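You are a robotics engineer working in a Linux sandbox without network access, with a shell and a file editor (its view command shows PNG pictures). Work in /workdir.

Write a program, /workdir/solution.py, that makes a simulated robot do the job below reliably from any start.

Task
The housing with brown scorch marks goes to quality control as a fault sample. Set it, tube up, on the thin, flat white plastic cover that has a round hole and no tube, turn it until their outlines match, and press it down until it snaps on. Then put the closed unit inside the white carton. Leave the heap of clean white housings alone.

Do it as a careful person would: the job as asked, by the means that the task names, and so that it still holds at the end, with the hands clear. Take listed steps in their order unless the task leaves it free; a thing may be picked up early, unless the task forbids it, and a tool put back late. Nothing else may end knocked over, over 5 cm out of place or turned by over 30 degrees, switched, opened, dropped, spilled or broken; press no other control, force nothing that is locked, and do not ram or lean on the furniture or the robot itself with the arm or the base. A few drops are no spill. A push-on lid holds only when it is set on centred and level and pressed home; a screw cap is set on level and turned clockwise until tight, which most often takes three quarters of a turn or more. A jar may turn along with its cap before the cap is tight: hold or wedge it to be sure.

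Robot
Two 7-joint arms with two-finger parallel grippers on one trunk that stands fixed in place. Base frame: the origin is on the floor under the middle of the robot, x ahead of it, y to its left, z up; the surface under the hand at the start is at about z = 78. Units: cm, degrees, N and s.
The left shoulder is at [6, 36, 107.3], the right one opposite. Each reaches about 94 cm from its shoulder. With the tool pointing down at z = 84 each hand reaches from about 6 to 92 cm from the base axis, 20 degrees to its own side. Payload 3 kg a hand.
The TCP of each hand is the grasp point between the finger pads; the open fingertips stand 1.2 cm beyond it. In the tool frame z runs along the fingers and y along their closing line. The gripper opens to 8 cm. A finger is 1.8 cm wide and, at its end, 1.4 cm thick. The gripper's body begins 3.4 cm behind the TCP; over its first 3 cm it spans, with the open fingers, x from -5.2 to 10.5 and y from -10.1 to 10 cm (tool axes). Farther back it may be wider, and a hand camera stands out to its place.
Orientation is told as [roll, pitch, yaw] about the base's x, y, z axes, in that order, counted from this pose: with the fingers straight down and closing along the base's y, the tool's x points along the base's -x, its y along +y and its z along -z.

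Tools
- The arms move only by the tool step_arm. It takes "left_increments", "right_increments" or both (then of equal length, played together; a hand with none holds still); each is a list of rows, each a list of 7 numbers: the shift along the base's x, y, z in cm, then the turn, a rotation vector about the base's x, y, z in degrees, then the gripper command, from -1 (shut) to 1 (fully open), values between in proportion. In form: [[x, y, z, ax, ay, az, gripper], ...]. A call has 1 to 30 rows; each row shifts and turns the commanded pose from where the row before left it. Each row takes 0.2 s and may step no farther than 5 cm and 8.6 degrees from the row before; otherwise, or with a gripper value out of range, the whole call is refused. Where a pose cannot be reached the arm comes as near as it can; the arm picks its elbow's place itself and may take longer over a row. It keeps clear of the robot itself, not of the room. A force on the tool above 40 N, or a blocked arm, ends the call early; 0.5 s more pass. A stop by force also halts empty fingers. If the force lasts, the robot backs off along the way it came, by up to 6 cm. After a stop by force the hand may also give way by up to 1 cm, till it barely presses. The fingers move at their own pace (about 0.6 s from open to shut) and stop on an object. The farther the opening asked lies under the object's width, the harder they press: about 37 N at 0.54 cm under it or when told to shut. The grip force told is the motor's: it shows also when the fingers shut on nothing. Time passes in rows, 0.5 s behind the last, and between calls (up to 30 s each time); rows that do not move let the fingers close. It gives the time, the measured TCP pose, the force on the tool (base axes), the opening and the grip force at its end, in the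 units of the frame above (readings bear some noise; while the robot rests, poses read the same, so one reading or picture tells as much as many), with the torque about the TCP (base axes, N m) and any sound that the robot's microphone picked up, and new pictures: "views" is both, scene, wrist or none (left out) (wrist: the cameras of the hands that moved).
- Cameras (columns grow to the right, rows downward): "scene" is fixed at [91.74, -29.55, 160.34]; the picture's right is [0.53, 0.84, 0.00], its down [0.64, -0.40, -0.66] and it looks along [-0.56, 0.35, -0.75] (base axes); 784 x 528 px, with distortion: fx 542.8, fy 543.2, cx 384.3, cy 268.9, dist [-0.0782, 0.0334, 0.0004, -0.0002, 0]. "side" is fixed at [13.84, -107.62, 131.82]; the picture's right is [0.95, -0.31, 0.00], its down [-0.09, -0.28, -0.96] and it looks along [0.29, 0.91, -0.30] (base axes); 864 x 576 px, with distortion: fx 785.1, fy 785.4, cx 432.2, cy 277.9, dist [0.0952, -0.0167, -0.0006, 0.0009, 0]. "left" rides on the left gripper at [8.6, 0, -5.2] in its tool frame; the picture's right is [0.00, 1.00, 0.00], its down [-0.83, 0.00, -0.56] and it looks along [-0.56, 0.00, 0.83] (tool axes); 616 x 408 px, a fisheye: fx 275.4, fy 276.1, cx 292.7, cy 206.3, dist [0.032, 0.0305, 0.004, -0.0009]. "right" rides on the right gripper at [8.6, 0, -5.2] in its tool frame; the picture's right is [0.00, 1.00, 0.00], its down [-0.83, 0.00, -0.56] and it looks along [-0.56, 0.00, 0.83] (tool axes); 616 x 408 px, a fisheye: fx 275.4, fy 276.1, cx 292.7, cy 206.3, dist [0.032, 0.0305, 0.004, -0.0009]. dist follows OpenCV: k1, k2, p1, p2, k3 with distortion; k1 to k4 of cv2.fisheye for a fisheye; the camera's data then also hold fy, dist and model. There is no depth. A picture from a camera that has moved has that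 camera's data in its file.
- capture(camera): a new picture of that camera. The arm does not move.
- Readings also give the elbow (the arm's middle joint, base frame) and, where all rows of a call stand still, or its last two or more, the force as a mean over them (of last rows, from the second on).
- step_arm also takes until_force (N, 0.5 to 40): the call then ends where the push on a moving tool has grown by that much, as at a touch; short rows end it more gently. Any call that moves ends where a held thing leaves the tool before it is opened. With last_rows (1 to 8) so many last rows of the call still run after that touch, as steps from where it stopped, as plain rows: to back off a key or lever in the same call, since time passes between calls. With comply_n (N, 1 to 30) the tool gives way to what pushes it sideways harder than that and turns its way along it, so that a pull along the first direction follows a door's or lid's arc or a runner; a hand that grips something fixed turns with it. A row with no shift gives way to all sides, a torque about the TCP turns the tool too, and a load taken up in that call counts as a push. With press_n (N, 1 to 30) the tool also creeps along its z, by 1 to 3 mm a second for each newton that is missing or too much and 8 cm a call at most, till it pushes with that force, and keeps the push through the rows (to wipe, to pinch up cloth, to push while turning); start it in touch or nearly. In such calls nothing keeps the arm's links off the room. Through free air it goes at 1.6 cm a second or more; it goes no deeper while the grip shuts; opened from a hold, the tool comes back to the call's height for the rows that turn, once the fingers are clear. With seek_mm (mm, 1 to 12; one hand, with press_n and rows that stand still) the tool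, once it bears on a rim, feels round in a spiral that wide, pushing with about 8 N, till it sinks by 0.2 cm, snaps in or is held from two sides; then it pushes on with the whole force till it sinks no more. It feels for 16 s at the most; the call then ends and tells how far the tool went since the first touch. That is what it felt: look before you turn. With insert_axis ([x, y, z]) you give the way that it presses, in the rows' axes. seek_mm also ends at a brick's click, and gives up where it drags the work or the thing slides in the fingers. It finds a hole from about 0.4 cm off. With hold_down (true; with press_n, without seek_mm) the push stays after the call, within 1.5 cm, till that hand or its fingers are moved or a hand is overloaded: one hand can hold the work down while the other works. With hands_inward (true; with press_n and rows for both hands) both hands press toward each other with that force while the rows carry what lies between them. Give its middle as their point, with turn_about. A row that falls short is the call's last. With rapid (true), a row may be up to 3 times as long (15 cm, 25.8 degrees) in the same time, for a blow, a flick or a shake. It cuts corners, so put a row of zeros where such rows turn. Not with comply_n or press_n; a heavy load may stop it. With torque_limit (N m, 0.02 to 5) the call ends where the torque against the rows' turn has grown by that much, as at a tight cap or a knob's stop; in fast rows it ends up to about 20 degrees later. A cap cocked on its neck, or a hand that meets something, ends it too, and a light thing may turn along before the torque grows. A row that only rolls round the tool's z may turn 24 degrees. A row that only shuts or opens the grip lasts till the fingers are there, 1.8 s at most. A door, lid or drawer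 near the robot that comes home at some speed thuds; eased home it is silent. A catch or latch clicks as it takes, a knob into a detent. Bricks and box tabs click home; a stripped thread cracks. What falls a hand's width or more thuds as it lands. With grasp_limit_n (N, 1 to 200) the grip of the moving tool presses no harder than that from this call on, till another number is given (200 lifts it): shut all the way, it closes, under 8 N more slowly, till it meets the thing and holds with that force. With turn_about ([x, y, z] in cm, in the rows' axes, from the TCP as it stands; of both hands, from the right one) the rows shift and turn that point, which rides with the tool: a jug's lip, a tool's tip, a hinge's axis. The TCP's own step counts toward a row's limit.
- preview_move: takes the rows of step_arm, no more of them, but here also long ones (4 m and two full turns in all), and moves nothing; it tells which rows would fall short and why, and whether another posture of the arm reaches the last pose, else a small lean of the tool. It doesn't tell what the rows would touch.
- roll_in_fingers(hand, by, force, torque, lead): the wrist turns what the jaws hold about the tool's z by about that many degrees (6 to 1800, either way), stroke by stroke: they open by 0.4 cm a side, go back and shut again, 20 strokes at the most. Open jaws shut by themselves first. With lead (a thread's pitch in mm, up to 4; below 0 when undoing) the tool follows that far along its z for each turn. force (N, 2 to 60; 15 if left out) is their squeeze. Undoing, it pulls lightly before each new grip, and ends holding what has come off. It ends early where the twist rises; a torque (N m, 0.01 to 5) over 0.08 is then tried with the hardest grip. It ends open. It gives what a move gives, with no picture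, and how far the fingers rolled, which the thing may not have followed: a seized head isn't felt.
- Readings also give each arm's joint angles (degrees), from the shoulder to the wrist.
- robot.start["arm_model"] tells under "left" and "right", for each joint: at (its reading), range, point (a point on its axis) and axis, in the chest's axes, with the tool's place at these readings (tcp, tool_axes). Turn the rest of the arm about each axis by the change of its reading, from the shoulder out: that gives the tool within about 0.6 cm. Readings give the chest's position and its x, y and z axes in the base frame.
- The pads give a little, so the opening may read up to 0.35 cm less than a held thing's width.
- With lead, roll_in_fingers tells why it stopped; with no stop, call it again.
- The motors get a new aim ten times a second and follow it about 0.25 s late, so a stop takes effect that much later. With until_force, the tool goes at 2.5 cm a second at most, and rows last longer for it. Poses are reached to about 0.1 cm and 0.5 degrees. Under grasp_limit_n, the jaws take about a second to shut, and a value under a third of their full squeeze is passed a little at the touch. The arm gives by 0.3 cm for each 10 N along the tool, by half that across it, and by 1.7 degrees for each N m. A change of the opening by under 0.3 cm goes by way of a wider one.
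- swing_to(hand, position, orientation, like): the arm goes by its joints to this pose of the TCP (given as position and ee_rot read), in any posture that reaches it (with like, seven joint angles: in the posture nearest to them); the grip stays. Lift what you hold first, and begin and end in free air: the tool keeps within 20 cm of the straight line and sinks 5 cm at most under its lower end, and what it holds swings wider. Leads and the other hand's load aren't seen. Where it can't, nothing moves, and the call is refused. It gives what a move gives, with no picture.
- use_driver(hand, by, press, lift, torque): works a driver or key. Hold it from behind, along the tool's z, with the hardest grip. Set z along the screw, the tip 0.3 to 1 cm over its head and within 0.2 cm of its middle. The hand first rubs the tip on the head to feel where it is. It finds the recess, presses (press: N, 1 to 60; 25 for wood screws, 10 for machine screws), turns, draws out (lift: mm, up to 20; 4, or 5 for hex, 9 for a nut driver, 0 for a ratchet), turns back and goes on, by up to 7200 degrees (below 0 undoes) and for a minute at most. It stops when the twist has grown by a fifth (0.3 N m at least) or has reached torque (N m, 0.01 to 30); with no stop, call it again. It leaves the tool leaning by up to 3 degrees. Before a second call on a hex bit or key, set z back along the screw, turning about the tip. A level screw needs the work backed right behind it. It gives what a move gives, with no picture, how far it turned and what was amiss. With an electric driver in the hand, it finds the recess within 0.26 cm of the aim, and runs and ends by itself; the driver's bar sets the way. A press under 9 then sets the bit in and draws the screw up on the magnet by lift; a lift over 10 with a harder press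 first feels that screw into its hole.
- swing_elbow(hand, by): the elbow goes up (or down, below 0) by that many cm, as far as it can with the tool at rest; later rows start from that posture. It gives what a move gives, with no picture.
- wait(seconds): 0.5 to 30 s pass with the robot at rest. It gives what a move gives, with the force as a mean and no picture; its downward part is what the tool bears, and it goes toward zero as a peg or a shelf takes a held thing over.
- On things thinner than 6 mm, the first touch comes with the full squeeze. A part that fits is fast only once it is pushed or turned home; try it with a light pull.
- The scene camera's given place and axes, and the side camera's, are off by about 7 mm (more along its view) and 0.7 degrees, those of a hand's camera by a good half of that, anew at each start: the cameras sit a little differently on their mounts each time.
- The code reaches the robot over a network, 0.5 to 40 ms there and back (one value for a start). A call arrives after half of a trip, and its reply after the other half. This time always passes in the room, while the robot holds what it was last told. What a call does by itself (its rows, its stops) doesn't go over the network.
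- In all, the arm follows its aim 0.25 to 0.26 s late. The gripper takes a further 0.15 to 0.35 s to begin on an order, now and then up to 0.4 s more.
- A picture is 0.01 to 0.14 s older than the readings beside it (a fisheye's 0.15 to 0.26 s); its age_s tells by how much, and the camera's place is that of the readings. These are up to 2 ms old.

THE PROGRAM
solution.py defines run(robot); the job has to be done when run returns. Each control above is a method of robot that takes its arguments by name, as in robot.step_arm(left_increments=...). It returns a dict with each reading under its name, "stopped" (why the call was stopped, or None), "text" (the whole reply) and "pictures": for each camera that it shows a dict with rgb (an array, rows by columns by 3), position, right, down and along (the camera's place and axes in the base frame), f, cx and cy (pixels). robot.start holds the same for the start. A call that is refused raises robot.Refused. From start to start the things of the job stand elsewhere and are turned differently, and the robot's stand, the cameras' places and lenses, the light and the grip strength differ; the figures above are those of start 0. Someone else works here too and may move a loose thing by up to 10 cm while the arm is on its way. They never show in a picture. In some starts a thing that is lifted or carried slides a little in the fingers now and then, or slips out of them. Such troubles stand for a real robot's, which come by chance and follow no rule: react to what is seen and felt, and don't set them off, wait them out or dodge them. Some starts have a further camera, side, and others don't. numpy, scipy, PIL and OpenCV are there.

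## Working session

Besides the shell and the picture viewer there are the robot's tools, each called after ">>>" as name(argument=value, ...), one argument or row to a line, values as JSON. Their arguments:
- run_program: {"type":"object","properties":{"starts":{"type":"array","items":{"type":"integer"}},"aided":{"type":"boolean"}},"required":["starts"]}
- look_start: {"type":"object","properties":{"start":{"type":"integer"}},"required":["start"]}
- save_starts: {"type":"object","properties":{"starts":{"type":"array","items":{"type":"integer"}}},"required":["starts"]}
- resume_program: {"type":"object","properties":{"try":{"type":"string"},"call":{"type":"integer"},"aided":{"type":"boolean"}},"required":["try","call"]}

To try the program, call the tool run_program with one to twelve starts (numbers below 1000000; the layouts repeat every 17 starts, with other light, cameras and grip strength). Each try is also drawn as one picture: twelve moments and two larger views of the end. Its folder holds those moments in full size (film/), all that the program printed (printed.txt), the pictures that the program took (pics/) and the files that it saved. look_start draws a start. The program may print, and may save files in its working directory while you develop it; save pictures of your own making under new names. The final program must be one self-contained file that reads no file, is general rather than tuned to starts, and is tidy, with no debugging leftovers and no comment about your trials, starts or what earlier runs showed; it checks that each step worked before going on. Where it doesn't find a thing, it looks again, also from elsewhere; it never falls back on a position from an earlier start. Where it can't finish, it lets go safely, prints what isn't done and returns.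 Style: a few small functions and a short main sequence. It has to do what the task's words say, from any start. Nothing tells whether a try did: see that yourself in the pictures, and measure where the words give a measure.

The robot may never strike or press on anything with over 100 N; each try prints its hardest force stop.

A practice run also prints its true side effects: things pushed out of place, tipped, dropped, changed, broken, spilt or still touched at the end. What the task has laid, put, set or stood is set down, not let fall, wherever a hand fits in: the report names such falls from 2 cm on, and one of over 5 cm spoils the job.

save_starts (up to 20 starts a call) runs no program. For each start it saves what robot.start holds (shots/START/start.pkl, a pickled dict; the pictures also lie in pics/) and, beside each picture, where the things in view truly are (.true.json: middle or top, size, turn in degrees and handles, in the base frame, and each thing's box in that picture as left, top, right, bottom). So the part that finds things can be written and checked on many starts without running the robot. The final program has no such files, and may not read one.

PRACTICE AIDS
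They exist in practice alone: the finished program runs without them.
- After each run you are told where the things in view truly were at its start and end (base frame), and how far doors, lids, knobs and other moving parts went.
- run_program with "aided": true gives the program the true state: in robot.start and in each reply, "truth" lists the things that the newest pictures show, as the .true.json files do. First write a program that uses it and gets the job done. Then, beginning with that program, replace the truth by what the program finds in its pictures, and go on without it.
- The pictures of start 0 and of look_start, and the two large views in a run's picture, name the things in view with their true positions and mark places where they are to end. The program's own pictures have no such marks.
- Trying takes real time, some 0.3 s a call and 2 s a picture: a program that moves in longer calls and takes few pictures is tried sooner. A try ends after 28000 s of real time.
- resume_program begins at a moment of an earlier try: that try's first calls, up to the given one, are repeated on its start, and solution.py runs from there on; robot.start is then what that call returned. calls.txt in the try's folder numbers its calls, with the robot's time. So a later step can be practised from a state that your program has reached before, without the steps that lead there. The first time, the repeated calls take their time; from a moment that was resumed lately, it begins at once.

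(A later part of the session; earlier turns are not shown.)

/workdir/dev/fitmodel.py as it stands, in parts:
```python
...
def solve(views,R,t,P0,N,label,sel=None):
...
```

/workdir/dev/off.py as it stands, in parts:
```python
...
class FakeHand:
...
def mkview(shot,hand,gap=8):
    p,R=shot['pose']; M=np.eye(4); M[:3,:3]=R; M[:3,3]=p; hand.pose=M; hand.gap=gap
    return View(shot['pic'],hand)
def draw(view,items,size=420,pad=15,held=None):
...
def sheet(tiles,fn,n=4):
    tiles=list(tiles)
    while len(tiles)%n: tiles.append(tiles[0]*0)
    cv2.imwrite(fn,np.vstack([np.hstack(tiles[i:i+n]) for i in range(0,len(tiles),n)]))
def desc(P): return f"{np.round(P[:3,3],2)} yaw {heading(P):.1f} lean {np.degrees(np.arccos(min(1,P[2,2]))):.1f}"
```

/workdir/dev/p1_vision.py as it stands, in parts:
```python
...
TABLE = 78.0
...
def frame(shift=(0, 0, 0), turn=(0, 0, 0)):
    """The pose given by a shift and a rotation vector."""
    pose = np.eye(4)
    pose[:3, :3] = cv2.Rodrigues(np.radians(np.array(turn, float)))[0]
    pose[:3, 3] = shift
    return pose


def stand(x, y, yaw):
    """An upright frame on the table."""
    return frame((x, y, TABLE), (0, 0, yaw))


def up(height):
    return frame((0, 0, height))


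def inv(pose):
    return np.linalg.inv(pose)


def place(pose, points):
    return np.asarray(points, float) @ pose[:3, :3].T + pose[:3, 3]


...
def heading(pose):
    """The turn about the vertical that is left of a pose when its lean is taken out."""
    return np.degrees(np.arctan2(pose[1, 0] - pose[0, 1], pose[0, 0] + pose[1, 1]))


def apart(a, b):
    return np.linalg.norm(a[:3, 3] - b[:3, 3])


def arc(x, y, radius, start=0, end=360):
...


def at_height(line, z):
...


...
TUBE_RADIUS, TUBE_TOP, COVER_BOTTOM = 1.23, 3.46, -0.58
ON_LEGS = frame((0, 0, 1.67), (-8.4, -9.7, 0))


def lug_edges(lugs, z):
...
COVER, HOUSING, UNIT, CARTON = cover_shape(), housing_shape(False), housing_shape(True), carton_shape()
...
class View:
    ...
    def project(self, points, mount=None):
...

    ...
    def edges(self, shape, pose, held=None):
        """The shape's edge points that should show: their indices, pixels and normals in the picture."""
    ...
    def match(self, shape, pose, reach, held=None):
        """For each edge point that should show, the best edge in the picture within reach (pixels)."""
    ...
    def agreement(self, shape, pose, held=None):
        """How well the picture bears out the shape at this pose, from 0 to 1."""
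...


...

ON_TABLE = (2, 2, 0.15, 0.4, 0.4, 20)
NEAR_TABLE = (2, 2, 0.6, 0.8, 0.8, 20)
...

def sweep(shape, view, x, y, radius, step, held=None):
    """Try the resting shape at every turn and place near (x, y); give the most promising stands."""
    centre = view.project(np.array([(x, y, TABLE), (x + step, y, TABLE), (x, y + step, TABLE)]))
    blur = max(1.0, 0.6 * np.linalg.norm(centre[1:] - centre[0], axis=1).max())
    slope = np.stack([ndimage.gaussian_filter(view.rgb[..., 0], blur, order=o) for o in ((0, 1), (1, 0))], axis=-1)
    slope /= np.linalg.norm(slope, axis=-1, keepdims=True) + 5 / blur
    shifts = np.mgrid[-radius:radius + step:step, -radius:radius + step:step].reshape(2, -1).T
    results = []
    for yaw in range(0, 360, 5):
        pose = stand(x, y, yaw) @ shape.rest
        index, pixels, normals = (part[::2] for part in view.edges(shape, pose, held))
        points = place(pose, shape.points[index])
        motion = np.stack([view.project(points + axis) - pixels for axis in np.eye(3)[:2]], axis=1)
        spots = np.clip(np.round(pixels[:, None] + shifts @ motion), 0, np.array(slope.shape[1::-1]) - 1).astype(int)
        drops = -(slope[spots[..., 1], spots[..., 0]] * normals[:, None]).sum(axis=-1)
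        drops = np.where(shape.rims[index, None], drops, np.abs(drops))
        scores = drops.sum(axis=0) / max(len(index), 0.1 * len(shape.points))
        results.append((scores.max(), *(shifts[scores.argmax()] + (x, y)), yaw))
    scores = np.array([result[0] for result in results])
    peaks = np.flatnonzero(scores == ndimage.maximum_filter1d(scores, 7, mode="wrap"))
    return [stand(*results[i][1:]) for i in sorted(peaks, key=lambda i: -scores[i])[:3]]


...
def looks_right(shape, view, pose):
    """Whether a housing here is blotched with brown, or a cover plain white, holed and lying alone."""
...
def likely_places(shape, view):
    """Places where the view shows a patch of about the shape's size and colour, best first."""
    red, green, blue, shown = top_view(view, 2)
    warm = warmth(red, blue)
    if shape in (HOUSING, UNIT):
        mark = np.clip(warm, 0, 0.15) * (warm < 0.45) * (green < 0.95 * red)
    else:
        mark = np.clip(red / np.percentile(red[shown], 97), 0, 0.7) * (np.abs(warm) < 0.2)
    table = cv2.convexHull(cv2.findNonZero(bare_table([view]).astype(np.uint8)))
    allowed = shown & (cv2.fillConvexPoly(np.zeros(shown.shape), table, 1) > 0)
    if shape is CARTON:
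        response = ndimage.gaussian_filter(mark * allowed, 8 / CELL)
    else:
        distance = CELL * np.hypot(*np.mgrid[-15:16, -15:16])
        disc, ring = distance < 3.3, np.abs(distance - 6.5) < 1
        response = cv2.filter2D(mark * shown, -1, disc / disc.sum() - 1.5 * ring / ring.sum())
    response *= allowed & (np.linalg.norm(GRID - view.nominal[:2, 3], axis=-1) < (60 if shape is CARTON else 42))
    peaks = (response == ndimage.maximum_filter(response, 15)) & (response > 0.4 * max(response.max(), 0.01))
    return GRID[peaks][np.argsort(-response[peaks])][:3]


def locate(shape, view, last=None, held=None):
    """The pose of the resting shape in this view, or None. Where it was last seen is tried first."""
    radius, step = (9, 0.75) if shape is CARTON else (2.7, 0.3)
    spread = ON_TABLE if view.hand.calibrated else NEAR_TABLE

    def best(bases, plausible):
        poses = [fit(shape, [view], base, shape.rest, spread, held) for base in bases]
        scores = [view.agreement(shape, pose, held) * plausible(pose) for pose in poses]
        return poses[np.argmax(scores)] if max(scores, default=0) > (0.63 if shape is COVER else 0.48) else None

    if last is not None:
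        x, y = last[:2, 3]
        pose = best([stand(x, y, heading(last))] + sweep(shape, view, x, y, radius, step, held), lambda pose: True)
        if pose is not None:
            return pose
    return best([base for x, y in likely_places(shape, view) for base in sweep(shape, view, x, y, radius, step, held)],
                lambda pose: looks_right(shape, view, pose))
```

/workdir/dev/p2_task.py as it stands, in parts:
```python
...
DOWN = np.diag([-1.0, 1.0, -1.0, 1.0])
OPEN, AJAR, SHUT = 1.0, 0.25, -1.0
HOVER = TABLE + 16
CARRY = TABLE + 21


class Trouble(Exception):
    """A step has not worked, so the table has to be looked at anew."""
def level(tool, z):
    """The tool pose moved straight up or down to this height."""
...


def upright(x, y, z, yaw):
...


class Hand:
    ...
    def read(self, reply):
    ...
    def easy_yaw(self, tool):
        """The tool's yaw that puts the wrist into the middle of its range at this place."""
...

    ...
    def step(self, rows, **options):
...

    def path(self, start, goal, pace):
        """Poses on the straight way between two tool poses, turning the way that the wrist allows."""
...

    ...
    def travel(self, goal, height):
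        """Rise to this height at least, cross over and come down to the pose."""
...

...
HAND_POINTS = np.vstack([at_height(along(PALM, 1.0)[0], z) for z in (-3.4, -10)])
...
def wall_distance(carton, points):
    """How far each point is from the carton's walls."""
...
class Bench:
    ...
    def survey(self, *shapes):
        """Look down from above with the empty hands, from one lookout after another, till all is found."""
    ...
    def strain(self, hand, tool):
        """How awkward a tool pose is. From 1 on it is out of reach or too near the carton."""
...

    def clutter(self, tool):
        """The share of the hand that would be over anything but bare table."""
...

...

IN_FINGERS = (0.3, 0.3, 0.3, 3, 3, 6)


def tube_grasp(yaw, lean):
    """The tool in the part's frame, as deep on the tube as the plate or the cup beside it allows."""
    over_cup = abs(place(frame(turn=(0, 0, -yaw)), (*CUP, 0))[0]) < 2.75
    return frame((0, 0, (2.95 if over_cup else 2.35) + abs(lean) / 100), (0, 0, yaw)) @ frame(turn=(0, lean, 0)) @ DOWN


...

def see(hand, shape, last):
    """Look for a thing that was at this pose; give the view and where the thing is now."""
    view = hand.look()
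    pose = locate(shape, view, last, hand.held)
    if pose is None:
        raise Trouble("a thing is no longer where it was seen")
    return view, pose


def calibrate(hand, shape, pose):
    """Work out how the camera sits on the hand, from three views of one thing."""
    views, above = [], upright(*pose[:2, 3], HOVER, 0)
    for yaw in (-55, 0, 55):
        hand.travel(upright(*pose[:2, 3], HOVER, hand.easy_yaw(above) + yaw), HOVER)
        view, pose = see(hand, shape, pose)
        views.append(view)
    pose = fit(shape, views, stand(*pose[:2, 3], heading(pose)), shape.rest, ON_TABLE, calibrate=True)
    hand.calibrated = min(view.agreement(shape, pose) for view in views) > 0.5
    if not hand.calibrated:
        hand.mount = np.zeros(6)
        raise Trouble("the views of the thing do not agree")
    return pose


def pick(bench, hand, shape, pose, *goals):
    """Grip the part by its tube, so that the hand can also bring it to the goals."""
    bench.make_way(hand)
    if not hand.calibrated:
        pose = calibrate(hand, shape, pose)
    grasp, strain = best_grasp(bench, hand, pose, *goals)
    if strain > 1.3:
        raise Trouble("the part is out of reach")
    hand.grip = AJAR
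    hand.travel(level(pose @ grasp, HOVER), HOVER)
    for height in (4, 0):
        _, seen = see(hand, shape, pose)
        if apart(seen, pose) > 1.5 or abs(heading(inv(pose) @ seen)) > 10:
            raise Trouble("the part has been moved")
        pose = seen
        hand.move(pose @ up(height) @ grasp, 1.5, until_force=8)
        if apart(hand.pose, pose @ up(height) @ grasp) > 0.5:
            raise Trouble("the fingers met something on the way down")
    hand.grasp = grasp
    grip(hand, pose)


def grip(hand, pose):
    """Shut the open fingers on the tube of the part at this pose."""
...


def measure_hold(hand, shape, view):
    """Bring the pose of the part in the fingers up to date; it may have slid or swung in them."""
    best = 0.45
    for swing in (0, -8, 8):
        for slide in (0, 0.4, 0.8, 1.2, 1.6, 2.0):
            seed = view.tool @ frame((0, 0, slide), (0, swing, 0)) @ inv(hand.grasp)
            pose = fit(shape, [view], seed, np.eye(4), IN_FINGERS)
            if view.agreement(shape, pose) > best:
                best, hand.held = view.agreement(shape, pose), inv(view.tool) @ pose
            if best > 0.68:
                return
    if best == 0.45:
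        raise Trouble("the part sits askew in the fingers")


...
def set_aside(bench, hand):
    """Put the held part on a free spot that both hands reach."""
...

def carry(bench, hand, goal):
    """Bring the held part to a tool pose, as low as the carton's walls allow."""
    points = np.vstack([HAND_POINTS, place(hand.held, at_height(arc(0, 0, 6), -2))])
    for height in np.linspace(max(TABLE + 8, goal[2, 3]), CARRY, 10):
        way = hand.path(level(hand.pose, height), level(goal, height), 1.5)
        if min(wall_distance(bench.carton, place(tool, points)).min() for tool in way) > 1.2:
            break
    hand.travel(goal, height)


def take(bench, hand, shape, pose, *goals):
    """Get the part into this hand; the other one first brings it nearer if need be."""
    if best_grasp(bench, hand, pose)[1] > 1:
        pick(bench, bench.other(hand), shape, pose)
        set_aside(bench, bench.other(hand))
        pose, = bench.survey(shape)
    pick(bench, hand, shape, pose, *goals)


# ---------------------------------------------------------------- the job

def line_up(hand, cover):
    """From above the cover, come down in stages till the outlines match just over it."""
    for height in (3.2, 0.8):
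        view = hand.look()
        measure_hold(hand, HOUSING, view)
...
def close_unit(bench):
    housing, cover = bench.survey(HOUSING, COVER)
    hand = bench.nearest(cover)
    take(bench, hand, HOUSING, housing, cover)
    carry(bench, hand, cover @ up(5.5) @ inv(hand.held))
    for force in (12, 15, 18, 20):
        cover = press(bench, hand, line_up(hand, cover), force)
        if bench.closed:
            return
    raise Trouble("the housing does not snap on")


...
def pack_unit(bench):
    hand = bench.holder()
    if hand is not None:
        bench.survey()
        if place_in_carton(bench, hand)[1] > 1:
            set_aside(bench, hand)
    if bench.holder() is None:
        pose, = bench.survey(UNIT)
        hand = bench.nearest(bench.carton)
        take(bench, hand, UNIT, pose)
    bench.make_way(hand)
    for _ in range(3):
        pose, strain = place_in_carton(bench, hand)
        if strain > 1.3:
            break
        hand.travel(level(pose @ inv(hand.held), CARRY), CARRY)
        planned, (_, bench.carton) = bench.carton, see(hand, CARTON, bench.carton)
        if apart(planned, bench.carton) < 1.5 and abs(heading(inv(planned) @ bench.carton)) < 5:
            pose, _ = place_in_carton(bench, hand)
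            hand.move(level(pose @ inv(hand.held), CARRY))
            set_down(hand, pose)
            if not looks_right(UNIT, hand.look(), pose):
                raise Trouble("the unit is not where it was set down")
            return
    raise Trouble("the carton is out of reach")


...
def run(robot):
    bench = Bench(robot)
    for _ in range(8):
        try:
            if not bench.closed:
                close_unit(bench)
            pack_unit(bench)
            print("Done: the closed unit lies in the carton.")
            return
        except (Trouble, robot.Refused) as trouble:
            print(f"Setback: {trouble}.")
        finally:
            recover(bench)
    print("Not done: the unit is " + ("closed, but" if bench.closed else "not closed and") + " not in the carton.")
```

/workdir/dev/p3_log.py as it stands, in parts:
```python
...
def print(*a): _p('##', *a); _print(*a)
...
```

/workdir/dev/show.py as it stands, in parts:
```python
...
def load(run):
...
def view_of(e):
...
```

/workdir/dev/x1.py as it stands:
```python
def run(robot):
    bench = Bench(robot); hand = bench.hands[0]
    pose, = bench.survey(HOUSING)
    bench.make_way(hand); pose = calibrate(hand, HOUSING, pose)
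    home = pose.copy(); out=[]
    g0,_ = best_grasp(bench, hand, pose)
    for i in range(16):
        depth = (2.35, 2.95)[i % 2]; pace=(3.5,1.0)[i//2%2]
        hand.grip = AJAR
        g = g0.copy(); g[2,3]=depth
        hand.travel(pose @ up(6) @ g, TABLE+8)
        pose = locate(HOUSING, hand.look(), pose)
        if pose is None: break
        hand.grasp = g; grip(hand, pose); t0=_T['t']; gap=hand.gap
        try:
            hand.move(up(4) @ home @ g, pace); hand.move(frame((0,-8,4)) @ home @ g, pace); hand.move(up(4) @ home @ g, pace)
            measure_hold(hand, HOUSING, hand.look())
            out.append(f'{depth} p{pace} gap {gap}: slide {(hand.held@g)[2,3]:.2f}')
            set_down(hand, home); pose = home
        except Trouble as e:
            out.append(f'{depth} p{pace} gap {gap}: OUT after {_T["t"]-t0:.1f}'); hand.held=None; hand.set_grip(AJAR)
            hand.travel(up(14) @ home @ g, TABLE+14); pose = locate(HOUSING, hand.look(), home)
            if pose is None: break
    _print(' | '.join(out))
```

>>> run_program(
  starts=[20,21],
  aided=true,
)

```text
start 20: the program ran to its end; ended at 412 s after 320 calls; force stops 0; side effects: none; picture: runs/012_start20/film.png
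truly, at the start (base frame, cm): plastic cover middle [78.6, -14.5, 78.9], turned 19.0 degrees; white carton middle [59.8, 22.2, 82.6], turned -90.0 degrees; carton top flap middle [71.7, 22.4, 89.7], turned to -6.0 degrees (shut 90.0, open -6.0); carton side flap middle [49.0, 35.9, 82.1], turned to 14.0 degrees (shut 90.0, open 14.0); carton end flap middle [59.0, 36.6, 79.1], turned to 11.0 degrees (shut 90.0, open 12.0); scorched housing middle [63.0, -10.3, 79.7], turned -90.0 degrees; press ram middle [97.9, -12.0, 101.8], slid to -0.0 (shut -0.1, open 4.7); steel pin middle [68.4, 7.6, 78.6], turned 57.0 degrees; steel pin middle [69.6, 7.6, 78.6], turned 13.0 degrees; steel pin middle [68.7, 6.1, 78.6], turned -159.0 degrees; steel pin middle [68.3, 5.6, 78.6], turned -131.0 degrees; bench scale tare button middle [70.4, 40.5, 79.9], slid to -0.0 (shut 0.0, open 0.2); steel pin middle [68.6, 4.7, 78.6], turned 87.0 degrees; steel pin middle [71.2, 7.2, 78.8], turned -13.0 degrees; steel pin middle [71.3, 7.3, 78.6], turned -118.0 degrees; steel pin middle [70.0, 5.6, 78.6], turned -146.0 degrees
truly, at the end (base frame, cm): plastic cover middle [78.6, -14.5, 78.9], turned 19.0 degrees; white carton middle [59.8, 22.2, 82.6], turned -90.0 degrees; scorched housing middle [63.1, -10.2, 79.7], turned -90.0 degrees; steel pin middle [68.4, 2.8, 78.6], turned 7.0 degrees; steel pin middle [68.8, 2.9, 78.6], turned 2.0 degrees; steel pin middle [69.8, 2.8, 78.6], turned 10.0 degrees; steel pin middle [70.1, 3.2, 78.6], turned -160.0 degrees; steel pin middle [70.3, 3.9, 78.9], turned -6.0 degrees; steel pin middle [68.6, 4.7, 78.6], turned 87.0 degrees; steel pin middle [71.7, 3.9, 78.8], turned 41.0 degrees; steel pin middle [69.9, 4.8, 78.6], turned 32.0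 degrees; steel pin middle [68.3, 5.6, 78.6], turned -131.0 degrees; pin dish middle [70.0, 5.0, 78.7], turned -90.0 degrees; steel pin middle [70.0, 5.6, 78.6], turned -146.0 degrees; steel pin middle [68.7, 6.1, 78.6], turned -159.0 degrees; steel pin middle [68.4, 7.6, 78.6], turned 57.0 degrees
truly, parts that move: carton top flap turns from 90 (shut) to -6 (open) degrees: -6 at the start, -6 to -6 on the way, -6 at the end; carton side flap turns from 90 (shut) to 14 (open) degrees: 14 at the start, 14 to 14 on the way, 14 at the end; carton end flap turns from 90 (shut) to 12 (open) degrees: 11 at the start, 11 to 11 on the way, 11 at the end; press ram slides from -1 (shut) to 47 (open) mm: -0 at the start, -0 to -0 on the way, -0 at the end; bench scale tare button slides from 0 (shut) to 2 (open) mm: -0 at the start, -0 to -0 on the way, -0 at the end
2.35 p3.5 gap 2.53: OUT after 0.9 | 2.95 p3.5 gap 2.51: OUT after 2.0 | 2.35 p1.0 gap 2.52: slide 0.03 | 2.95 p1.0 gap 2.46: slide 0.01 | 2.35 p3.5 gap 2.49: OUT after 0.9 | 2.95 p3.5 gap 2.49: slide 0.00 | 2.35 p1.0 gap 2.51: slide 0.02 | 2.95 p1.0 gap 2.49: slide 0.00 | 2.35 p3.5 gap 2.52: OUT after 2.0 | 2.95 p3.5 gap 2.5: OUT after 2.0 | 2.35 p1.0 gap 2.5: OUT after 3.4 | 2.95 p1.0 gap 2.51: slide 0.00 | 2.35 p3.5 gap 2.51: slide -0.16 | 2.95 p3.5 gap 2.49: OUT after 0.9 | 2.35 p1.0 gap 2.51: slide -0.01 | 2.95 p1.0 gap 2.49: slide -0.00

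start 21: the program ran to its end; ended at 421 s after 336 calls; force stops 0; side effects: none; picture: runs/012_start21/film.png
truly, at the start (base frame, cm): plastic cover middle [78.8, -26.5, 78.9], turned -122.0 degrees; white carton middle [51.9, 18.1, 82.6], turned 167.0 degrees; carton top flap middle [49.4, 6.5, 89.7], turned to -6.0 degrees (shut 90.0, open -6.0); carton side flap middle [67.6, 25.6, 82.1], turned to 14.0 degrees (shut 90.0, open 14.0); carton end flap middle [66.1, 15.6, 79.1], turned to 11.0 degrees (shut 90.0, open 12.0); black pawl middle [88.5, -41.7, 78.6], turned -159.0 degrees; scorched housing middle [68.0, -5.3, 79.7], turned -90.0 degrees; black pawl middle [88.5, -42.9, 78.4], turned -79.0 degrees; black pawl middle [87.8, -44.3, 78.2], turned -14.0 degrees; black pawl middle [90.0, -42.0, 78.6], turned 66.0 degrees; black pawl middle [89.3, -44.1, 78.6], turned -135.0 degrees; black pawl middle [89.8, -42.5, 78.2], turned -96.0 degrees; black pawl middle [90.0, -46.5, 78.6], turned -126.0 degrees
truly, at the end (base frame, cm): plastic cover middle [78.8, -26.5, 78.9], turned -122.0 degrees; white carton middle [51.9, 18.1, 82.6], turned 167.0 degrees; scorched housing middle [67.9, -5.3, 79.7], turned -90.0 degrees; carton top flap middle [49.4, 6.5, 89.7], turned to -6.0 degrees (shut 90.0, open -6.0); pin dish middle [75.0, 10.0, 78.7], turned -90.0 degrees; carton end flap middle [66.1, 15.6, 79.1], turned to 11.0 degrees (shut 90.0, open 12.0); steel pin middle [91.1, -2.8, 78.2], turned -155.0 degrees; steel pin middle [91.4, -5.5, 78.2], turned -130.0 degrees; plastic housing middle [90.5, 6.5, 79.7], turned 30.0 degrees; steel pin middle [91.7, -10.3, 78.2], turned -20.0 degrees; steel pin middle [92.2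, 0.3, 78.2], turned -110.0 degrees; steel pin middle [93.0, -8.6, 78.2], turned -80.0 degrees; steel pin middle [93.8, -5.6, 78.2], turned -85.0 degrees; steel pin middle [93.9, -2.5, 78.2], turned -80.0 degrees; steel pin middle [94.3, -4.1, 78.2], turned -80.0 degrees; steel pin middle [94.5, -4.6, 78.2], turned -95.0 degrees
truly, parts that move: carton top flap turns from 90 (shut) to -6 (open) degrees: -6 at the start, -6 to -6 on the way, -6 at the end; carton side flap turns from 90 (shut) to 14 (open) degrees: 14 at the start, 14 to 14 on the way, 14 at the end; carton end flap turns from 90 (shut) to 12 (open) degrees: 11 at the start, 11 to 11 on the way, 11 at the end; press ram slides from -1 (shut) to 47 (open) mm: -0 at the start, -0 to -0 on the way, -0 at the end
2.35 p3.5 gap 2.52: slide -0.01 | 2.95 p3.5 gap 2.5: slide -0.02 | 2.35 p1.0 gap 2.51: OUT after 1.3 | 2.95 p1.0 gap 2.49: slide 1.12 | 2.35 p3.5 gap 2.55: OUT after 3.2 | 2.95 p3.5 gap 2.51: slide 0.01 | 2.35 p1.0 gap 2.52: slide -0.01 | 2.95 p1.0 gap 2.49: slide 0.04 | 2.35 p3.5 gap 2.51: slide -0.03 | 2.95 p3.5 gap 2.52: slide -0.02 | 2.35 p1.0 gap 2.51: slide -0.04 | 2.95 p1.0 gap 2.5: slide -0.02 | 2.35 p3.5 gap 2.55: slide -0.06 | 2.95 p3.5 gap 2.5: slide -0.03 | 2.35 p1.0 gap 2.49: OUT after 1.3 | 2.95 p1.0 gap 2.49: slide -0.00
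```

```bash
cd /workdir && python - <<'E'
s=open('dev/x1.py').read()
s=s.replace("depth = (2.35, 2.95)[i % 2]; pace=(3.5,1.0)[i//2%2]","depth = (2.35, 2.95)[i % 2]; pace=2.5; lim=(200,14)[i//2%2]")
s=s.replace("hand.grasp = g; grip(hand, pose);","hand.step([np.zeros(6)],grasp_limit_n=lim); hand.grasp = g; grip(hand, pose);")
s=s.replace("{depth} p{pace} gap {gap}: slide","{depth}/{lim}:").replace("{depth} p{pace} gap {gap}: OUT after","{depth}/{lim}: OUT")
s=s.replace("range(16)","range(20)")
open('dev/x1.py','w').write(s)
E
cat dev/p1_vision.py dev/p2_task.py dev/p3_log.py dev/x1.py > solution.py
```

```text
(no output)
```

>>> run_program(
  starts=[20,7,3,1],
  aided=true,
)

```text
start 20: the program ran to its end; ended at 531 s after 439 calls; force stops 0; side effects: none; picture: runs/013_start20/film.png
truly, at the start (base frame, cm): plastic cover middle [78.6, -14.5, 78.9], turned 19.0 degrees; white carton middle [59.8, 22.2, 82.6], turned -90.0 degrees; carton top flap middle [71.7, 22.4, 89.7], turned to -6.0 degrees (shut 90.0, open -6.0); carton side flap middle [49.0, 35.9, 82.1], turned to 14.0 degrees (shut 90.0, open 14.0); carton end flap middle [59.0, 36.6, 79.1], turned to 11.0 degrees (shut 90.0, open 12.0); scorched housing middle [63.0, -10.3, 79.7], turned -90.0 degrees; press ram middle [97.9, -12.0, 101.8], slid to -0.0 (shut -0.1, open 4.7); steel pin middle [68.4, 7.6, 78.6], turned 57.0 degrees; steel pin middle [69.6, 7.6, 78.6], turned 13.0 degrees; steel pin middle [68.7, 6.1, 78.6], turned -159.0 degrees; steel pin middle [68.3, 5.6, 78.6], turned -131.0 degrees; bench scale tare button middle [70.4, 40.5, 79.9], slid to -0.0 (shut 0.0, open 0.2); steel pin middle [68.6, 4.7, 78.6], turned 87.0 degrees; steel pin middle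 [71.2, 7.2, 78.8], turned -13.0 degrees; steel pin middle [71.3, 7.3, 78.6], turned -118.0 degrees; steel pin middle [70.0, 5.6, 78.6], turned -146.0 degrees
truly, at the end (base frame, cm): plastic cover middle [78.6, -14.5, 78.9], turned 19.0 degrees; white carton middle [59.8, 22.2, 82.6], turned -90.0 degrees; scorched housing middle [63.0, -10.3, 79.7], turned -90.0 degrees; steel pin middle [68.4, 2.8, 78.6], turned 7.0 degrees; steel pin middle [68.8, 2.9, 78.6], turned 2.0 degrees; steel pin middle [69.8, 2.8, 78.6], turned 10.0 degrees; steel pin middle [70.1, 3.2, 78.6], turned -160.0 degrees; steel pin middle [70.3, 3.9, 78.9], turned -6.0 degrees; steel pin middle [68.6, 4.7, 78.6], turned 87.0 degrees; steel pin middle [71.7, 3.9, 78.8], turned 41.0 degrees; steel pin middle [69.9, 4.8, 78.6], turned 32.0 degrees; steel pin middle [68.3, 5.6, 78.6], turned -131.0 degrees; pin dish middle [70.0, 5.0, 78.7], turned -90.0 degrees; steel pin middle [70.0, 5.6, 78.6], turned -146.0 degrees; steel pin middle [68.7, 6.1, 78.6], turned -159.0 degrees; steel pin middle [68.4, 7.6, 78.6], turned 57.0 degrees
truly, parts that move: carton top flap turns from 90 (shut) to -6 (open) degrees: -6 at the start, -6 to -6 on the way, -6 at the end; carton side flap turns from 90 (shut) to 14 (open) degrees: 14 at the start, 14 to 14 on the way, 14 at the end; carton end flap turns from 90 (shut) to 12 (open) degrees: 11 at the start, 11 to 11 on the way, 11 at the end; press ram slides from -1 (shut) to 47 (open) mm: -0 at the start, -0 to -0 on the way, -0 at the end; bench scale tare button slides from 0 (shut) to 2 (open) mm: -0 at the start, -0 to -0 on the way, -0 at the end
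2.35/200: OUT 2.2 | 2.95/200: OUT 1.4 | 2.35/14: OUT 2.1 | 2.95/14: -0.02 | 2.35/200: 0.03 | 2.95/200: -0.04 | 2.35/14: 0.02 | 2.95/14: OUT 3.5 | 2.35/200: OUT 2.6 | 2.95/200: -0.02 | 2.35/14: OUT 4.6 | 2.95/14: OUT 0.9 | 2.35/200: -0.03 | 2.95/200: -0.01 | 2.35/14: OUT 3.1 | 2.95/14: 0.07 | 2.35/200: OUT 0.9 | 2.95/200: OUT 0.9 | 2.35/14: 0.01 | 2.95/14: 0.04

start 7: the program ran to its end; ended at 539 s after 416 calls; force stops 0; side effects: none; picture: runs/013_start7/film.png
truly, at the start (base frame, cm): plastic cover middle [70.0, -18.3, 78.9], turned -107.0 degrees; white carton middle [48.3, 24.2, 82.6], turned 15.0 degrees; carton top flap middle [44.9, 35.6, 89.7], turned to -6.0 degrees (shut 90.0, open -6.0); scorched housing middle [63.0, -0.3, 79.7], turned -90.0 degrees; carton side flap middle [38.0, 10.1, 82.1], turned to 14.0 degrees (shut 90.0, open 14.0); black pawl middle [83.6, -36.7, 78.6], turned -159.0 degrees; carton end flap middle [34.6, 19.6, 79.1], turned to 11.0 degrees (shut 90.0, open 12.0); black pawl middle [83.5, -37.9, 78.4], turned -79.0 degrees; black pawl middle [82.8, -39.3, 78.2], turned -14.0 degrees; black pawl middle [85.0, -37.0, 78.6], turned 66.0 degrees; black pawl middle [84.3, -39.1, 78.6], turned -135.0 degrees; steel pin middle [68.4, 17.6, 78.6], turned 57.0 degrees; black pawl middle [84.0, -40.5, 78.8], turned -120.0 degrees; steel pin middle [68.7, 16.1, 78.6], turned -159.0 degrees; steel pin middle [68.3, 15.6, 78.6], turned -131.0 degrees; steel pin middle [69.7, 16.9, 78.9], turned 166.0 degrees
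truly, at the end (base frame, cm): plastic cover middle [70.0, -18.3, 78.9], turned -107.0 degrees; white carton middle [48.3, 24.2, 82.6], turned 15.0 degrees; scorched housing middle [63.1, -0.2, 79.7], turned -90.0 degrees; steel pin middle [68.4, 12.8, 78.6], turned 7.0 degrees; steel pin middle [69.3, 12.3, 78.6], turned 179.0 degrees; steel pin middle [68.8, 12.9, 78.6], turned 2.0 degrees; steel pin middle [69.8, 12.8, 78.6], turned 10.0 degrees; steel pin middle [71.5, 12.1, 78.8], turned 38.0 degrees; steel pin middle [70.1, 13.2, 78.6], turned -160.0 degrees; steel pin middle [70.3, 13.9, 78.9], turned -6.0 degrees; steel pin middle [68.6, 14.7, 78.6], turned 87.0 degrees; steel pin middle [71.6, 13.2, 78.6], turned 130.0 degrees; steel pin middle [71.7, 13.9, 78.8], turned 41.0 degrees; steel pin middle [69.9, 14.8, 78.6], turned 32.0 degrees; steel pin middle [68.3, 15.6, 78.6], turned -131.0 degrees; steel pin middle [71.4, 14.4, 78.6], turned -12.0 degrees
truly, parts that move: carton top flap turns from 90 (shut) to -6 (open) degrees: -6 at the start, -6 to -6 on the way, -6 at the end; carton side flap turns from 90 (shut) to 14 (open) degrees: 14 at the start, 14 to 14 on the way, 14 at the end; carton end flap turns from 90 (shut) to 12 (open) degrees: 11 at the start, 11 to 11 on the way, 11 at the end; bench scale tare button slides from 0 (shut) to 2 (open) mm: -0 at the start, -0 to -0 on the way, -0 at the end
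2.35/200: -0.08 | 2.95/200: -0.05 | 2.35/14: 0.04 | 2.95/14: 0.04 | 2.35/200: -0.03 | 2.95/200: -0.01 | 2.35/14: 0.02 | 2.95/14: 0.02 | 2.35/200: -0.07 | 2.95/200: -0.03 | 2.35/14: 0.02 | 2.95/14: -0.03 | 2.35/200: -0.04 | 2.95/200: -0.07 | 2.35/14: -0.01 | 2.95/14: 0.02 | 2.35/200: -0.03 | 2.95/200: 0.00 | 2.35/14: -0.04 | 2.95/14: -0.02

start 3: the program ran to its end; ended at 559 s after 456 calls; force stops 0; side effects: none; picture: runs/013_start3/film.png
truly, at the start (base frame, cm): plastic cover middle [78.6, -14.5, 78.9], turned 19.0 degrees; white carton middle [59.8, 22.2, 82.6], turned -90.0 degrees; carton top flap middle [71.7, 22.4, 89.7], turned to -6.0 degrees (shut 90.0, open -6.0); carton side flap middle [49.0, 35.9, 82.1], turned to 14.0 degrees (shut 90.0, open 14.0); carton end flap middle [59.0, 36.6, 79.1], turned to 11.0 degrees (shut 90.0, open 12.0); bench scale tare button middle [70.4, 40.5, 79.9], slid to -0.0 (shut 0.0, open 0.2); steel pin middle [68.4, 7.6, 78.6], turned 57.0 degrees; steel pin middle [69.6, 7.6, 78.6], turned 13.0 degrees; steel pin middle [69.7, 6.9, 78.9], turned 166.0 degrees; steel pin middle [71.2, 7.2, 78.8], turned -13.0 degrees; steel pin middle [71.3, 7.3, 78.6], turned -118.0 degrees; steel pin middle [68.7, 6.1, 78.6], turned -159.0 degrees; plastic housing middle [84.9, 18.2, 80.2], turned -56.0 degrees; steel pin middle [70.4, 6.5, 78.6], turned -163.0 degrees; steel pin middle [68.3, 5.6, 78.6], turned -131.0 degrees; steel pin middle [69.9, 5.4, 78.8], turned 151.0 degrees
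truly, at the end (base frame, cm): plastic cover middle [78.6, -14.5, 78.9], turned 19.0 degrees; white carton middle [59.8, 22.2, 82.6], turned -90.0 degrees; scorched housing middle [63.2, -10.2, 79.7], turned -89.0 degrees; steel pin middle [68.4, 2.8, 78.6], turned 7.0 degrees; steel pin middle [69.3, 2.3, 78.6], turned 179.0 degrees; steel pin middle [68.8, 2.9, 78.6], turned 2.0 degrees; steel pin middle [69.8, 2.8, 78.6], turned 10.0 degrees; steel pin middle [71.5, 2.1, 78.8], turned 38.0 degrees; steel pin middle [70.1, 3.2, 78.6], turned -160.0 degrees; steel pin middle [70.3, 3.9, 78.9], turned -6.0 degrees; steel pin middle [68.6, 4.7, 78.6], turned 87.0 degrees; steel pin middle [71.7, 3.9, 78.8], turned 41.0 degrees; steel pin middle [69.9, 4.8, 78.6], turned 32.0 degrees; steel pin middle [68.3, 5.6, 78.6], turned -131.0 degrees; steel pin middle [71.4, 4.4, 78.6], turned -12.0 degrees; pin dish middle [70.0, 5.0, 78.7], turned -90.0 degrees
truly, parts that move: carton top flap turns from 90 (shut) to -6 (open) degrees: -6 at the start, -6 to -6 on the way, -6 at the end; carton side flap turns from 90 (shut) to 14 (open) degrees: 14 at the start, 14 to 14 on the way, 14 at the end; carton end flap turns from 90 (shut) to 12 (open) degrees: 11 at the start, 11 to 11 on the way, 11 at the end; bench scale tare button slides from 0 (shut) to 2 (open) mm: -0 at the start, -0 to -0 on the way, -0 at the end; press ram slides from -1 (shut) to 47 (open) mm: -0 at the start, -0 to -0 on the way, -0 at the end
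2.35/200: -0.01 | 2.95/200: -0.01 | 2.35/14: 0.04 | 2.95/14: -0.10 | 2.35/200: -0.06 | 2.95/200: 0.06 | 2.35/14: -0.07 | 2.95/14: -0.00 | 2.35/200: -0.02 | 2.95/200: 0.01 | 2.35/14: 0.01 | 2.95/14: -0.01 | 2.35/200: 0.03 | 2.95/200: 0.01 | 2.35/14: 0.01 | 2.95/14: 0.01 | 2.35/200: -0.06 | 2.95/200: 0.03 | 2.35/14: -0.01 | 2.95/14: -0.03

start 1: the program ran to its end; ended at 552 s after 429 calls; force stops 0; side effects: none; picture: runs/013_start1/film.png
truly, at the start (base frame, cm): plastic cover middle [67.6, -22.6, 78.9], turned 130.0 degrees; white carton middle [52.3, 45.9, 82.6], turned -67.0 degrees; carton top flap middle [63.2, 50.7, 89.7], turned to -6.0 degrees (shut 90.0, open -6.0); scorched housing middle [68.0, -0.3, 79.7], turned -90.0 degrees; carton side flap middle [37.1, 54.3, 82.1], turned to 14.0 degrees (shut 90.0, open 14.0)
truly, at the end (base frame, cm): plastic cover middle [67.6, -22.6, 78.9], turned 130.0 degrees; white carton middle [52.3, 45.9, 82.6], turned -67.0 degrees; scorched housing middle [68.1, -4.6, 79.7], turned -98.0 degrees; pin dish middle [75.0, 15.0, 78.7], turned -90.0 degrees; steel pin middle [91.1, 2.2, 78.2], turned -155.0 degrees; steel pin middle [91.4, -0.5, 78.2], turned -130.0 degrees; plastic housing middle [90.5, 11.5, 79.7], turned 30.0 degrees; steel pin middle [91.7, -5.3, 78.2], turned -20.0 degrees; steel pin middle [92.2, 5.3, 78.2], turned -110.0 degrees; steel pin middle [93.0, -3.6, 78.2], turned -80.0 degrees; steel pin middle [93.8, -0.6, 78.2], turned -85.0 degrees; steel pin middle [93.9, 2.5, 78.2], turned -80.0 degrees; steel pin middle [94.3, 0.9, 78.2], turned -80.0 degrees; steel pin middle [94.5, 0.4, 78.2], turned -95.0 degrees; steel pin middle [94.6, 1.9, 78.2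], turned -92.0 degrees; steel pin middle [94.8, 3.8, 78.2], turned -30.0 degrees
truly, parts that move: carton top flap turns from 90 (shut) to -6 (open) degrees: -6 at the start, -6 to -6 on the way, -6 at the end; carton side flap turns from 90 (shut) to 14 (open) degrees: 14 at the start, 14 to 14 on the way, 14 at the end; carton end flap turns from 90 (shut) to 12 (open) degrees: 11 at the start, 11 to 11 on the way, 11 at the end
2.35/200: OUT 0.9 | 2.95/200: 0.01 | 2.35/14: OUT 1.9 | 2.95/14: -0.04 | 2.35/200: 0.06 | 2.95/200: -0.09 | 2.35/14: OUT 2.0 | 2.95/14: -0.05 | 2.35/200: -0.11 | 2.95/200: -0.03 | 2.35/14: OUT 2.0 | 2.95/14: -0.03 | 2.35/200: -0.01 | 2.95/200: OUT 4.7 | 2.35/14: OUT 2.0 | 2.95/14: -0.02 | 2.35/200: -0.05 | 2.95/200: 0.13 | 2.35/14: OUT 4.6 | 2.95/14: OUT 3.2
```

```bash
cd /workdir && python - <<'E'
s=open('dev/p1_vision.py').read()
def rep(a,b):
    global s
    assert s.count(a)==1,(s.count(a),a)
    s=s.replace(a,b)
def between(a,b,new):
    global s
    i=s.index(a); j=s.index(b,i) if b else len(s); s=s[:i]+new+s[j:]
between("ON_TABLE = ","def sweep",'''# How far a fitted pose may give way, as shifts and turns.
ON_TABLE = (2, 2, 0.15, 0.4, 0.4, 20)
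NEAR_TABLE = (2, 2, 0.6, 0.8, 0.8, 20)
LOOSE = (2, 2, 0.8, 8, 8, 20)
IN_FINGERS = (0.3, 0.3, 0.3, 3, 3, 6)
MOUNT_SPREAD = (0.45, 0.45, 0.45, 0.45, 0.45, 0.45)


def fit(shape, views, seed, spread, held=None, seen=()):
    """Refine a pose, which may give way by about spread.

    Given the poses seen in each single view, the error of the camera's mount is worked out too.
    """
    hand = views[0].hand
    state = np.r_[np.zeros(7), hand.mount if seen else []]
    stiffness = 1 / np.r_[spread, 0.3, MOUNT_SPREAD if seen else []] ** 2

    def pose_of(state):
        return frame(seed[:3, 3] + state[:3], state[3:6]) @ frame(-seed[:3, 3]) @ seed

    def misses(state):
        mount = state[7:] if seen else None
        return np.concatenate([
            ((view.project(place(pose_of(state), shape.points[index]), mount) - pixels) * normals).sum(axis=1)
            + state[6] for view, (index, pixels, normals, _, _) in zip(views, matches)])

    matches = [view.match(shape, pose, 3) for view, pose in zip(views, seen)]
    for reach in (80, 20, 6, 6, 4, 3, 2, 2)[0 if seen else 2:]:
        if reach < 10:
            matches = [view.match(shape, pose_of(state), reach, held) for view in views]
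        strength, start = np.concatenate([match[3] for match in matches]), misses(state)
        slopes = np.stack([(misses(state + 0.01 * e) - start) / 0.01 for e in np.eye(len(state))], axis=1)
        step = np.zeros(len(state))
        for _ in range(5):
            weighted = slopes.T * strength / (1 + ((start + slopes @ step) / (0.35 * reach)) ** 2) ** 2 / 3
            step = -np.linalg.solve(weighted @ slopes + np.diag(stiffness), weighted @ start + stiffness * state)
        state += step
        if seen:
            hand.mount = state[7:].copy()
    return pose_of(state)


''')
between("def sweep","CELL = ",'''def sweep(shape, view, spot, rests, held=None):
    """Try the shape, lying in these ways, at every turn and place near the spot; give the most promising poses."""
    radius, step = (9, 0.75) if shape is CARTON else (2.7, 0.3)
    centre = view.project(place(stand(*spot, 0), [(0, 0, 0), (step, 0, 0), (0, step, 0)]))
    blur = max(1.0, 0.6 * np.linalg.norm(centre[1:] - centre[0], axis=1).max())
    slope = np.stack([ndimage.gaussian_filter(view.rgb[..., 0], blur, order=o) for o in ((0, 1), (1, 0))], axis=-1)
    slope /= np.linalg.norm(slope, axis=-1, keepdims=True) + 5 / blur
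    shifts = np.mgrid[-radius:radius + step:step, -radius:radius + step:step].reshape(2, -1).T

    def best_shift(pose):
        index, pixels, normals = (part[::2] for part in view.edges(shape, pose, held))
        points = place(pose, shape.points[index])
        motion = np.stack([view.project(points + axis) - pixels for axis in np.eye(3)[:2]], axis=1)
        spots = np.clip(np.round(pixels[:, None] + shifts @ motion), 0, np.array(slope.shape[1::-1]) - 1).astype(int)
        drops = -(slope[spots[..., 1], spots[..., 0]] * normals[:, None]).sum(axis=-1)
        drops = np.where(shape.rims[index, None], drops, np.abs(drops))
        scores = drops.sum(axis=0) / max(len(index), 0.1 * len(shape.points))
        return scores.max(), frame((*shifts[scores.argmax()], 0)) @ pose

    peaks = []
    for rest in rests:
        tries = [best_shift(stand(*spot, yaw) @ rest) for yaw in range(0, 360, 6)]
        local_best = ndimage.maximum_filter1d([score for score, _ in tries], 7, mode="wrap")
        peaks += [each for each, score in zip(tries, local_best) if each[0] == score]
    return [pose for _, pose in sorted(peaks, key=lambda peak: -peak[0])[:3 + len(rests) // 2]]


''')
between("def locate",None,'''def lies_normally(shape, pose):
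    return np.linalg.norm(pose[2, :3] - shape.rest[2, :3]) < 0.05 and pose[2, 3] - shape.rest[2, 3] < TABLE + 1


def locate(shape, view, last=None, held=None):
    """The pose of the shape in this view, or None. Where it was last seen, and its usual way to lie, come first."""
    tight = ON_TABLE if view.hand.calibrated else NEAR_TABLE

    def searches():
        if last is not None:
            spot, lying = last[:2, 3], inv(stand(*last[:2, 3], heading(last)))
            rest, spread = (shape.rest, tight) if lies_normally(shape, last) else (lying @ last, LOOSE)
            yield [inv(lying) @ rest] + sweep(shape, view, spot, [rest], held), spread, True
        spots = likely_places(shape, view)
        yield [seed for spot in spots for seed in sweep(shape, view, spot, [shape.rest], held)], tight, False
        if shape is not CARTON and held is None:
            yield [seed for spot in spots[:2] for seed in sweep(shape, view, spot, LEANING)], LOOSE, False

    for seeds, spread, known in searches():
        poses = [fit(shape, [view], seed, spread, held) for seed in seeds]
        scores = [view.agreement(shape, pose, held) * (known or looks_right(shape, view, pose)) for pose in poses]
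        if max(scores, default=0) > (0.63 if shape is COVER else 0.48):
            return poses[np.argmax(scores)]
    return None
''')
rep("ON_LEGS = frame((0, 0, 1.67), (-8.4, -9.7, 0))\n","""ON_LEGS = frame((0, 0, 1.67), (-8.4, -9.7, 0))
LEANING = [frame((0, 0, 0.6 + lean / 12), (x, y, 0)) for lean in (13, 27) for x, y in arc(0, 0, lean)[:-1:3]]
""")
rep("if shape is not CARTON and held is None:","if shape in (HOUSING, UNIT):")
open('dev/p1_vision.py','w').write(s)

s=open('dev/p2_task.py').read()
rep("IN_FINGERS = (0.3, 0.3, 0.3, 3, 3, 6)\n\n\n","")
rep("HOVER = TABLE + 16\nCARRY = TABLE + 21\n","LOW, HOVER, CARRY = TABLE + 8, TABLE + 16, TABLE + 21\n")
between("def tube_grasp","def see(",'''# The tool in the part's frame: on the tube, at any turn about it, and leaning if the reach calls for it.
GRASPS = [frame((0, 0, 2.9 + abs(lean) / 200), (0, 0, yaw)) @ frame(turn=(0, lean, 0)) @ DOWN
          for yaw in range(0, 360, 5) for lean in (0, -10, 10, -20, 20, -32, 32)]


def best_grasp(bench, hand, *poses):
    """The easiest grasp for a part that has to be in all these poses, and its worst strain."""
    grasp = min(GRASPS, key=lambda grasp: 5 * grasp[2, 2] + sum(
        bench.strain(hand, pose @ grasp) + 0.3 * bench.clutter(pose @ grasp) for pose in poses))
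    return grasp, max(bench.strain(hand, pose @ grasp) for pose in poses)


''')
between("    views, above = [], upright","def pick(",'''    views, seen, above = [], [pose], upright(*pose[:2, 3], HOVER, 0)
    for yaw in (-55, 0, 55):
        hand.travel(upright(*pose[:2, 3], HOVER, hand.easy_yaw(above) + yaw), HOVER)
        view, pose = see(hand, shape, pose)
        views.append(view)
        seen.append(pose)
    if lies_normally(shape, pose):
        pose = fit(shape, views, stand(*pose[:2, 3], heading(pose)) @ shape.rest, ON_TABLE, seen=seen[1:])
    else:
        pose = fit(shape, views, pose, LOOSE, seen=seen[1:])
    hand.calibrated = min(view.agreement(shape, pose) for view in views) > 0.5
    if not hand.calibrated:
        hand.mount = np.zeros(6)
        raise Trouble("the views of the thing do not agree")
    return pose


'''.replace("views, seen, above = [], [pose],","views, seen, above = [], [],").replace("seen[1:]","seen"))
rep("pose = fit(shape, [view], seed, np.eye(4), IN_FINGERS)","pose = fit(shape, [view], seed, IN_FINGERS)")
rep("for slide in (0, 0.4, 0.8, 1.2, 1.6, 2.0):","for slide in (0, 0.4, 0.8, 1.2, 1.6):")
between("def carry(","# ---------------------------------------------------------------- the job",'''def carry(bench, hand, goal):
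    """Bring the held part to a tool pose: low over the table, and high only near the carton."""
    points = np.vstack([HAND_POINTS, place(hand.held, at_height(arc(0, 0, 6), -2))])
    way = hand.path(level(hand.pose, LOW), level(goal, LOW), 1.5)
    room = np.array([wall_distance(bench.carton, place(tool, points)).min() for tool in way])
    if room.min() > 1.2:
        hand.travel(goal, LOW)
        return
    near = np.argmax(room < 5)
    if near > 1:
        hand.travel(way[near - 1], LOW)
    hand.travel(goal, CARRY)


def take(bench, hand, shape, pose, *goals):
    """Get the part into this hand. If it lies awkwardly for that, it is first moved to a free spot."""
    if best_grasp(bench, hand, pose, *goals)[1] > 1.2:
        helper = min(bench.hands, key=lambda each: best_grasp(bench, each, pose)[1])
        pick(bench, helper, shape, pose)
        set_aside(bench, helper)
        pose, = bench.survey(shape)
    pick(bench, hand, shape, pose, *goals)


''')
rep('''    if strain > 1.3:
        raise Trouble("the part is out of reach")''','''    if strain > 1.8:
        raise Trouble("the part is out of reach")''')
rep("        hand.travel(level(pose @ inv(hand.held), CARRY), CARRY)\n","        carry(bench, hand, level(pose @ inv(hand.held), CARRY))\n")
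rep("    for _ in range(8):\n        try:","    for _ in range(16):\n        try:")
rep('''    raise Trouble("the housing does not snap on")''','''    hand.calibrated = False
    raise Trouble("the housing does not snap on")''')
open('dev/p2_task.py','w').write(s)
E
grep -n "def carry" -A16 dev/p2_task.py | head -3
python - <<'E'
import sys; sys.path.insert(0,'/workdir/dev')
from show import *
L=load('011_start14'); h=FakeHand(); vs=[mkview(L[i],h,L[i]['gap']) for i in (1,2,3)]; seen=[L[i]['fits'][0][1] for i in (1,2,3)]
p=fit(HOUSING,vs,stand(*seen[-1][:2,3],heading(seen[-1])),ON_TABLE,seen=seen); print(desc(p),h.mount.round(2),[round(v.agreement(HOUSING,p),2) for v in vs])
t=[]
for r in ('011_start10','011_start12','011_start13','011_start15','011_start17','011_start18','010_start5','010_start6'):
    e=load(r)[-1]; v=view_of(e); t0=time.time(); p=locate(UNIT,v); print(r,p is not None and (desc(p),round(v.agreement(UNIT,p),2)),round(time.time()-t0,1))
E
```

```text
298:def carry(bench, hand, goal):
299-    """Bring the held part to a tool pose: low over the table, and high only near the carton."""
300-    points = np.vstack([HAND_POINTS, place(hand.held, at_height(arc(0, 0, 6), -2))])
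[63.02 -5.04 78.01] yaw -90.2 lean 0.0 [ 0.01  0.77  0.8  -0.27  0.01  0.05] [np.float64(0.7), np.float64(0.7), np.float64(0.7)]
011_start10 ('[47.6  25.14 79.84] yaw 72.7 lean 12.7', np.float64(0.71)) 1.5
011_start12 False 36.2
011_start13 ('[39.54 38.17 79.74] yaw -17.0 lean 12.6', np.float64(0.69)) 2.5
011_start15 False 32.8
011_start17 False 26.1
011_start18 False 19.1
010_start5 False 32.4
010_start6 False 29.2
```

```bash
cd /workdir && cat > dev/t4.py <<'E'
import sys,re; sys.path.insert(0,'/workdir/dev')
from show import *
t=[]
for r in ('011_start10','011_start12','011_start13','011_start15','011_start17','011_start18','010_start5','010_start6','010_start7','010_start8','010_start9','011_start21'):
    e=load(r)[-1]; v=view_of(e)
    m=re.findall(r'set_down \((\S+),(\S+),(\S+)\) y(\S+)',open(f'runs/{r}/log.txt').read())[-1]; x,y,z,yaw=map(float,m)
    seed=up(.15)@stand(x,y,yaw)@ON_LEGS
    p=max([fit(UNIT,[v],frame((a,b,0))@seed,ON_TABLE) for a in (-.4,0,.4) for b in (-.4,0,.4)],key=lambda p:v.agreement(UNIT,p))
    lp=likely_places(UNIT,v); sw=sweep(UNIT,v,lp[0],[ON_LEGS])
    print(r,f'ag {v.agreement(UNIT,p):.2f} spots',[round(float(np.hypot(*(q-p[:2,3]))),1) for q in lp],[(round(apart(q,p),1),round(heading(inv(p)@q))) for q in sw],looks_right(UNIT,v,p))
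    t.append(draw(v,[(UNIT,p)],300))
sheet(t,'/tmp/a.png',4)
E
python dev/t4.py
```

```text
011_start10 ag 0.72 spots [1.9] [(np.float64(0.2), -1), (np.float64(1.9), 88), (np.float64(1.8), 173)] True
011_start12 ag 0.55 spots [17.6, 1.5, 30.5] [(np.float64(17.0), 15), (np.float64(21.2), -44), (np.float64(18.0), -152)] True
011_start13 ag 0.70 spots [31.1, 2.6] [(np.float64(34.6), 5), (np.float64(32.1), -30), (np.float64(33.1), 118)] True
011_start15 ag 0.61 spots [17.9, 22.0, 28.8] [(np.float64(17.6), 44), (np.float64(17.2), 122), (np.float64(15.1), -26)] True
011_start17 ag 0.59 spots [36.2, 39.8] [(np.float64(38.7), 166), (np.float64(36.8), -151), (np.float64(37.8), 136)] True
011_start18 ag 0.49 spots [2.2] [(np.float64(0.9), 162), (np.float64(0.2), -5), (np.float64(2.3), 89)] True
010_start5 ag 0.52 spots [1.3, 36.9] [(np.float64(2.1), 94), (np.float64(1.3), -138), (np.float64(1.1), -175)] True
010_start6 ag 0.47 spots [1.8, 22.2, 19.7] [(np.float64(1.5), 130), (np.float64(0.3), 161), (np.float64(2.3), 41)] True
010_start7 ag 0.64 spots [1.3] [(np.float64(1.4), -140), (np.float64(1.1), -103), (np.float64(2.6), 134)] True
010_start8 ag 0.65 spots [21.5, 13.7, 19.1] [(np.float64(23.4), -113), (np.float64(22.1), -156), (np.float64(19.7), 76)] True
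010_start9 ag 0.61 spots [1.1] [(np.float64(1.4), -136), (np.float64(1.1), -76), (np.float64(1.3), 120)] True
011_start21 ag 0.74 spots [1.2] [(np.float64(0.2), 1), (np.float64(1.4), -136), (np.float64(2.7), 89)] True
```

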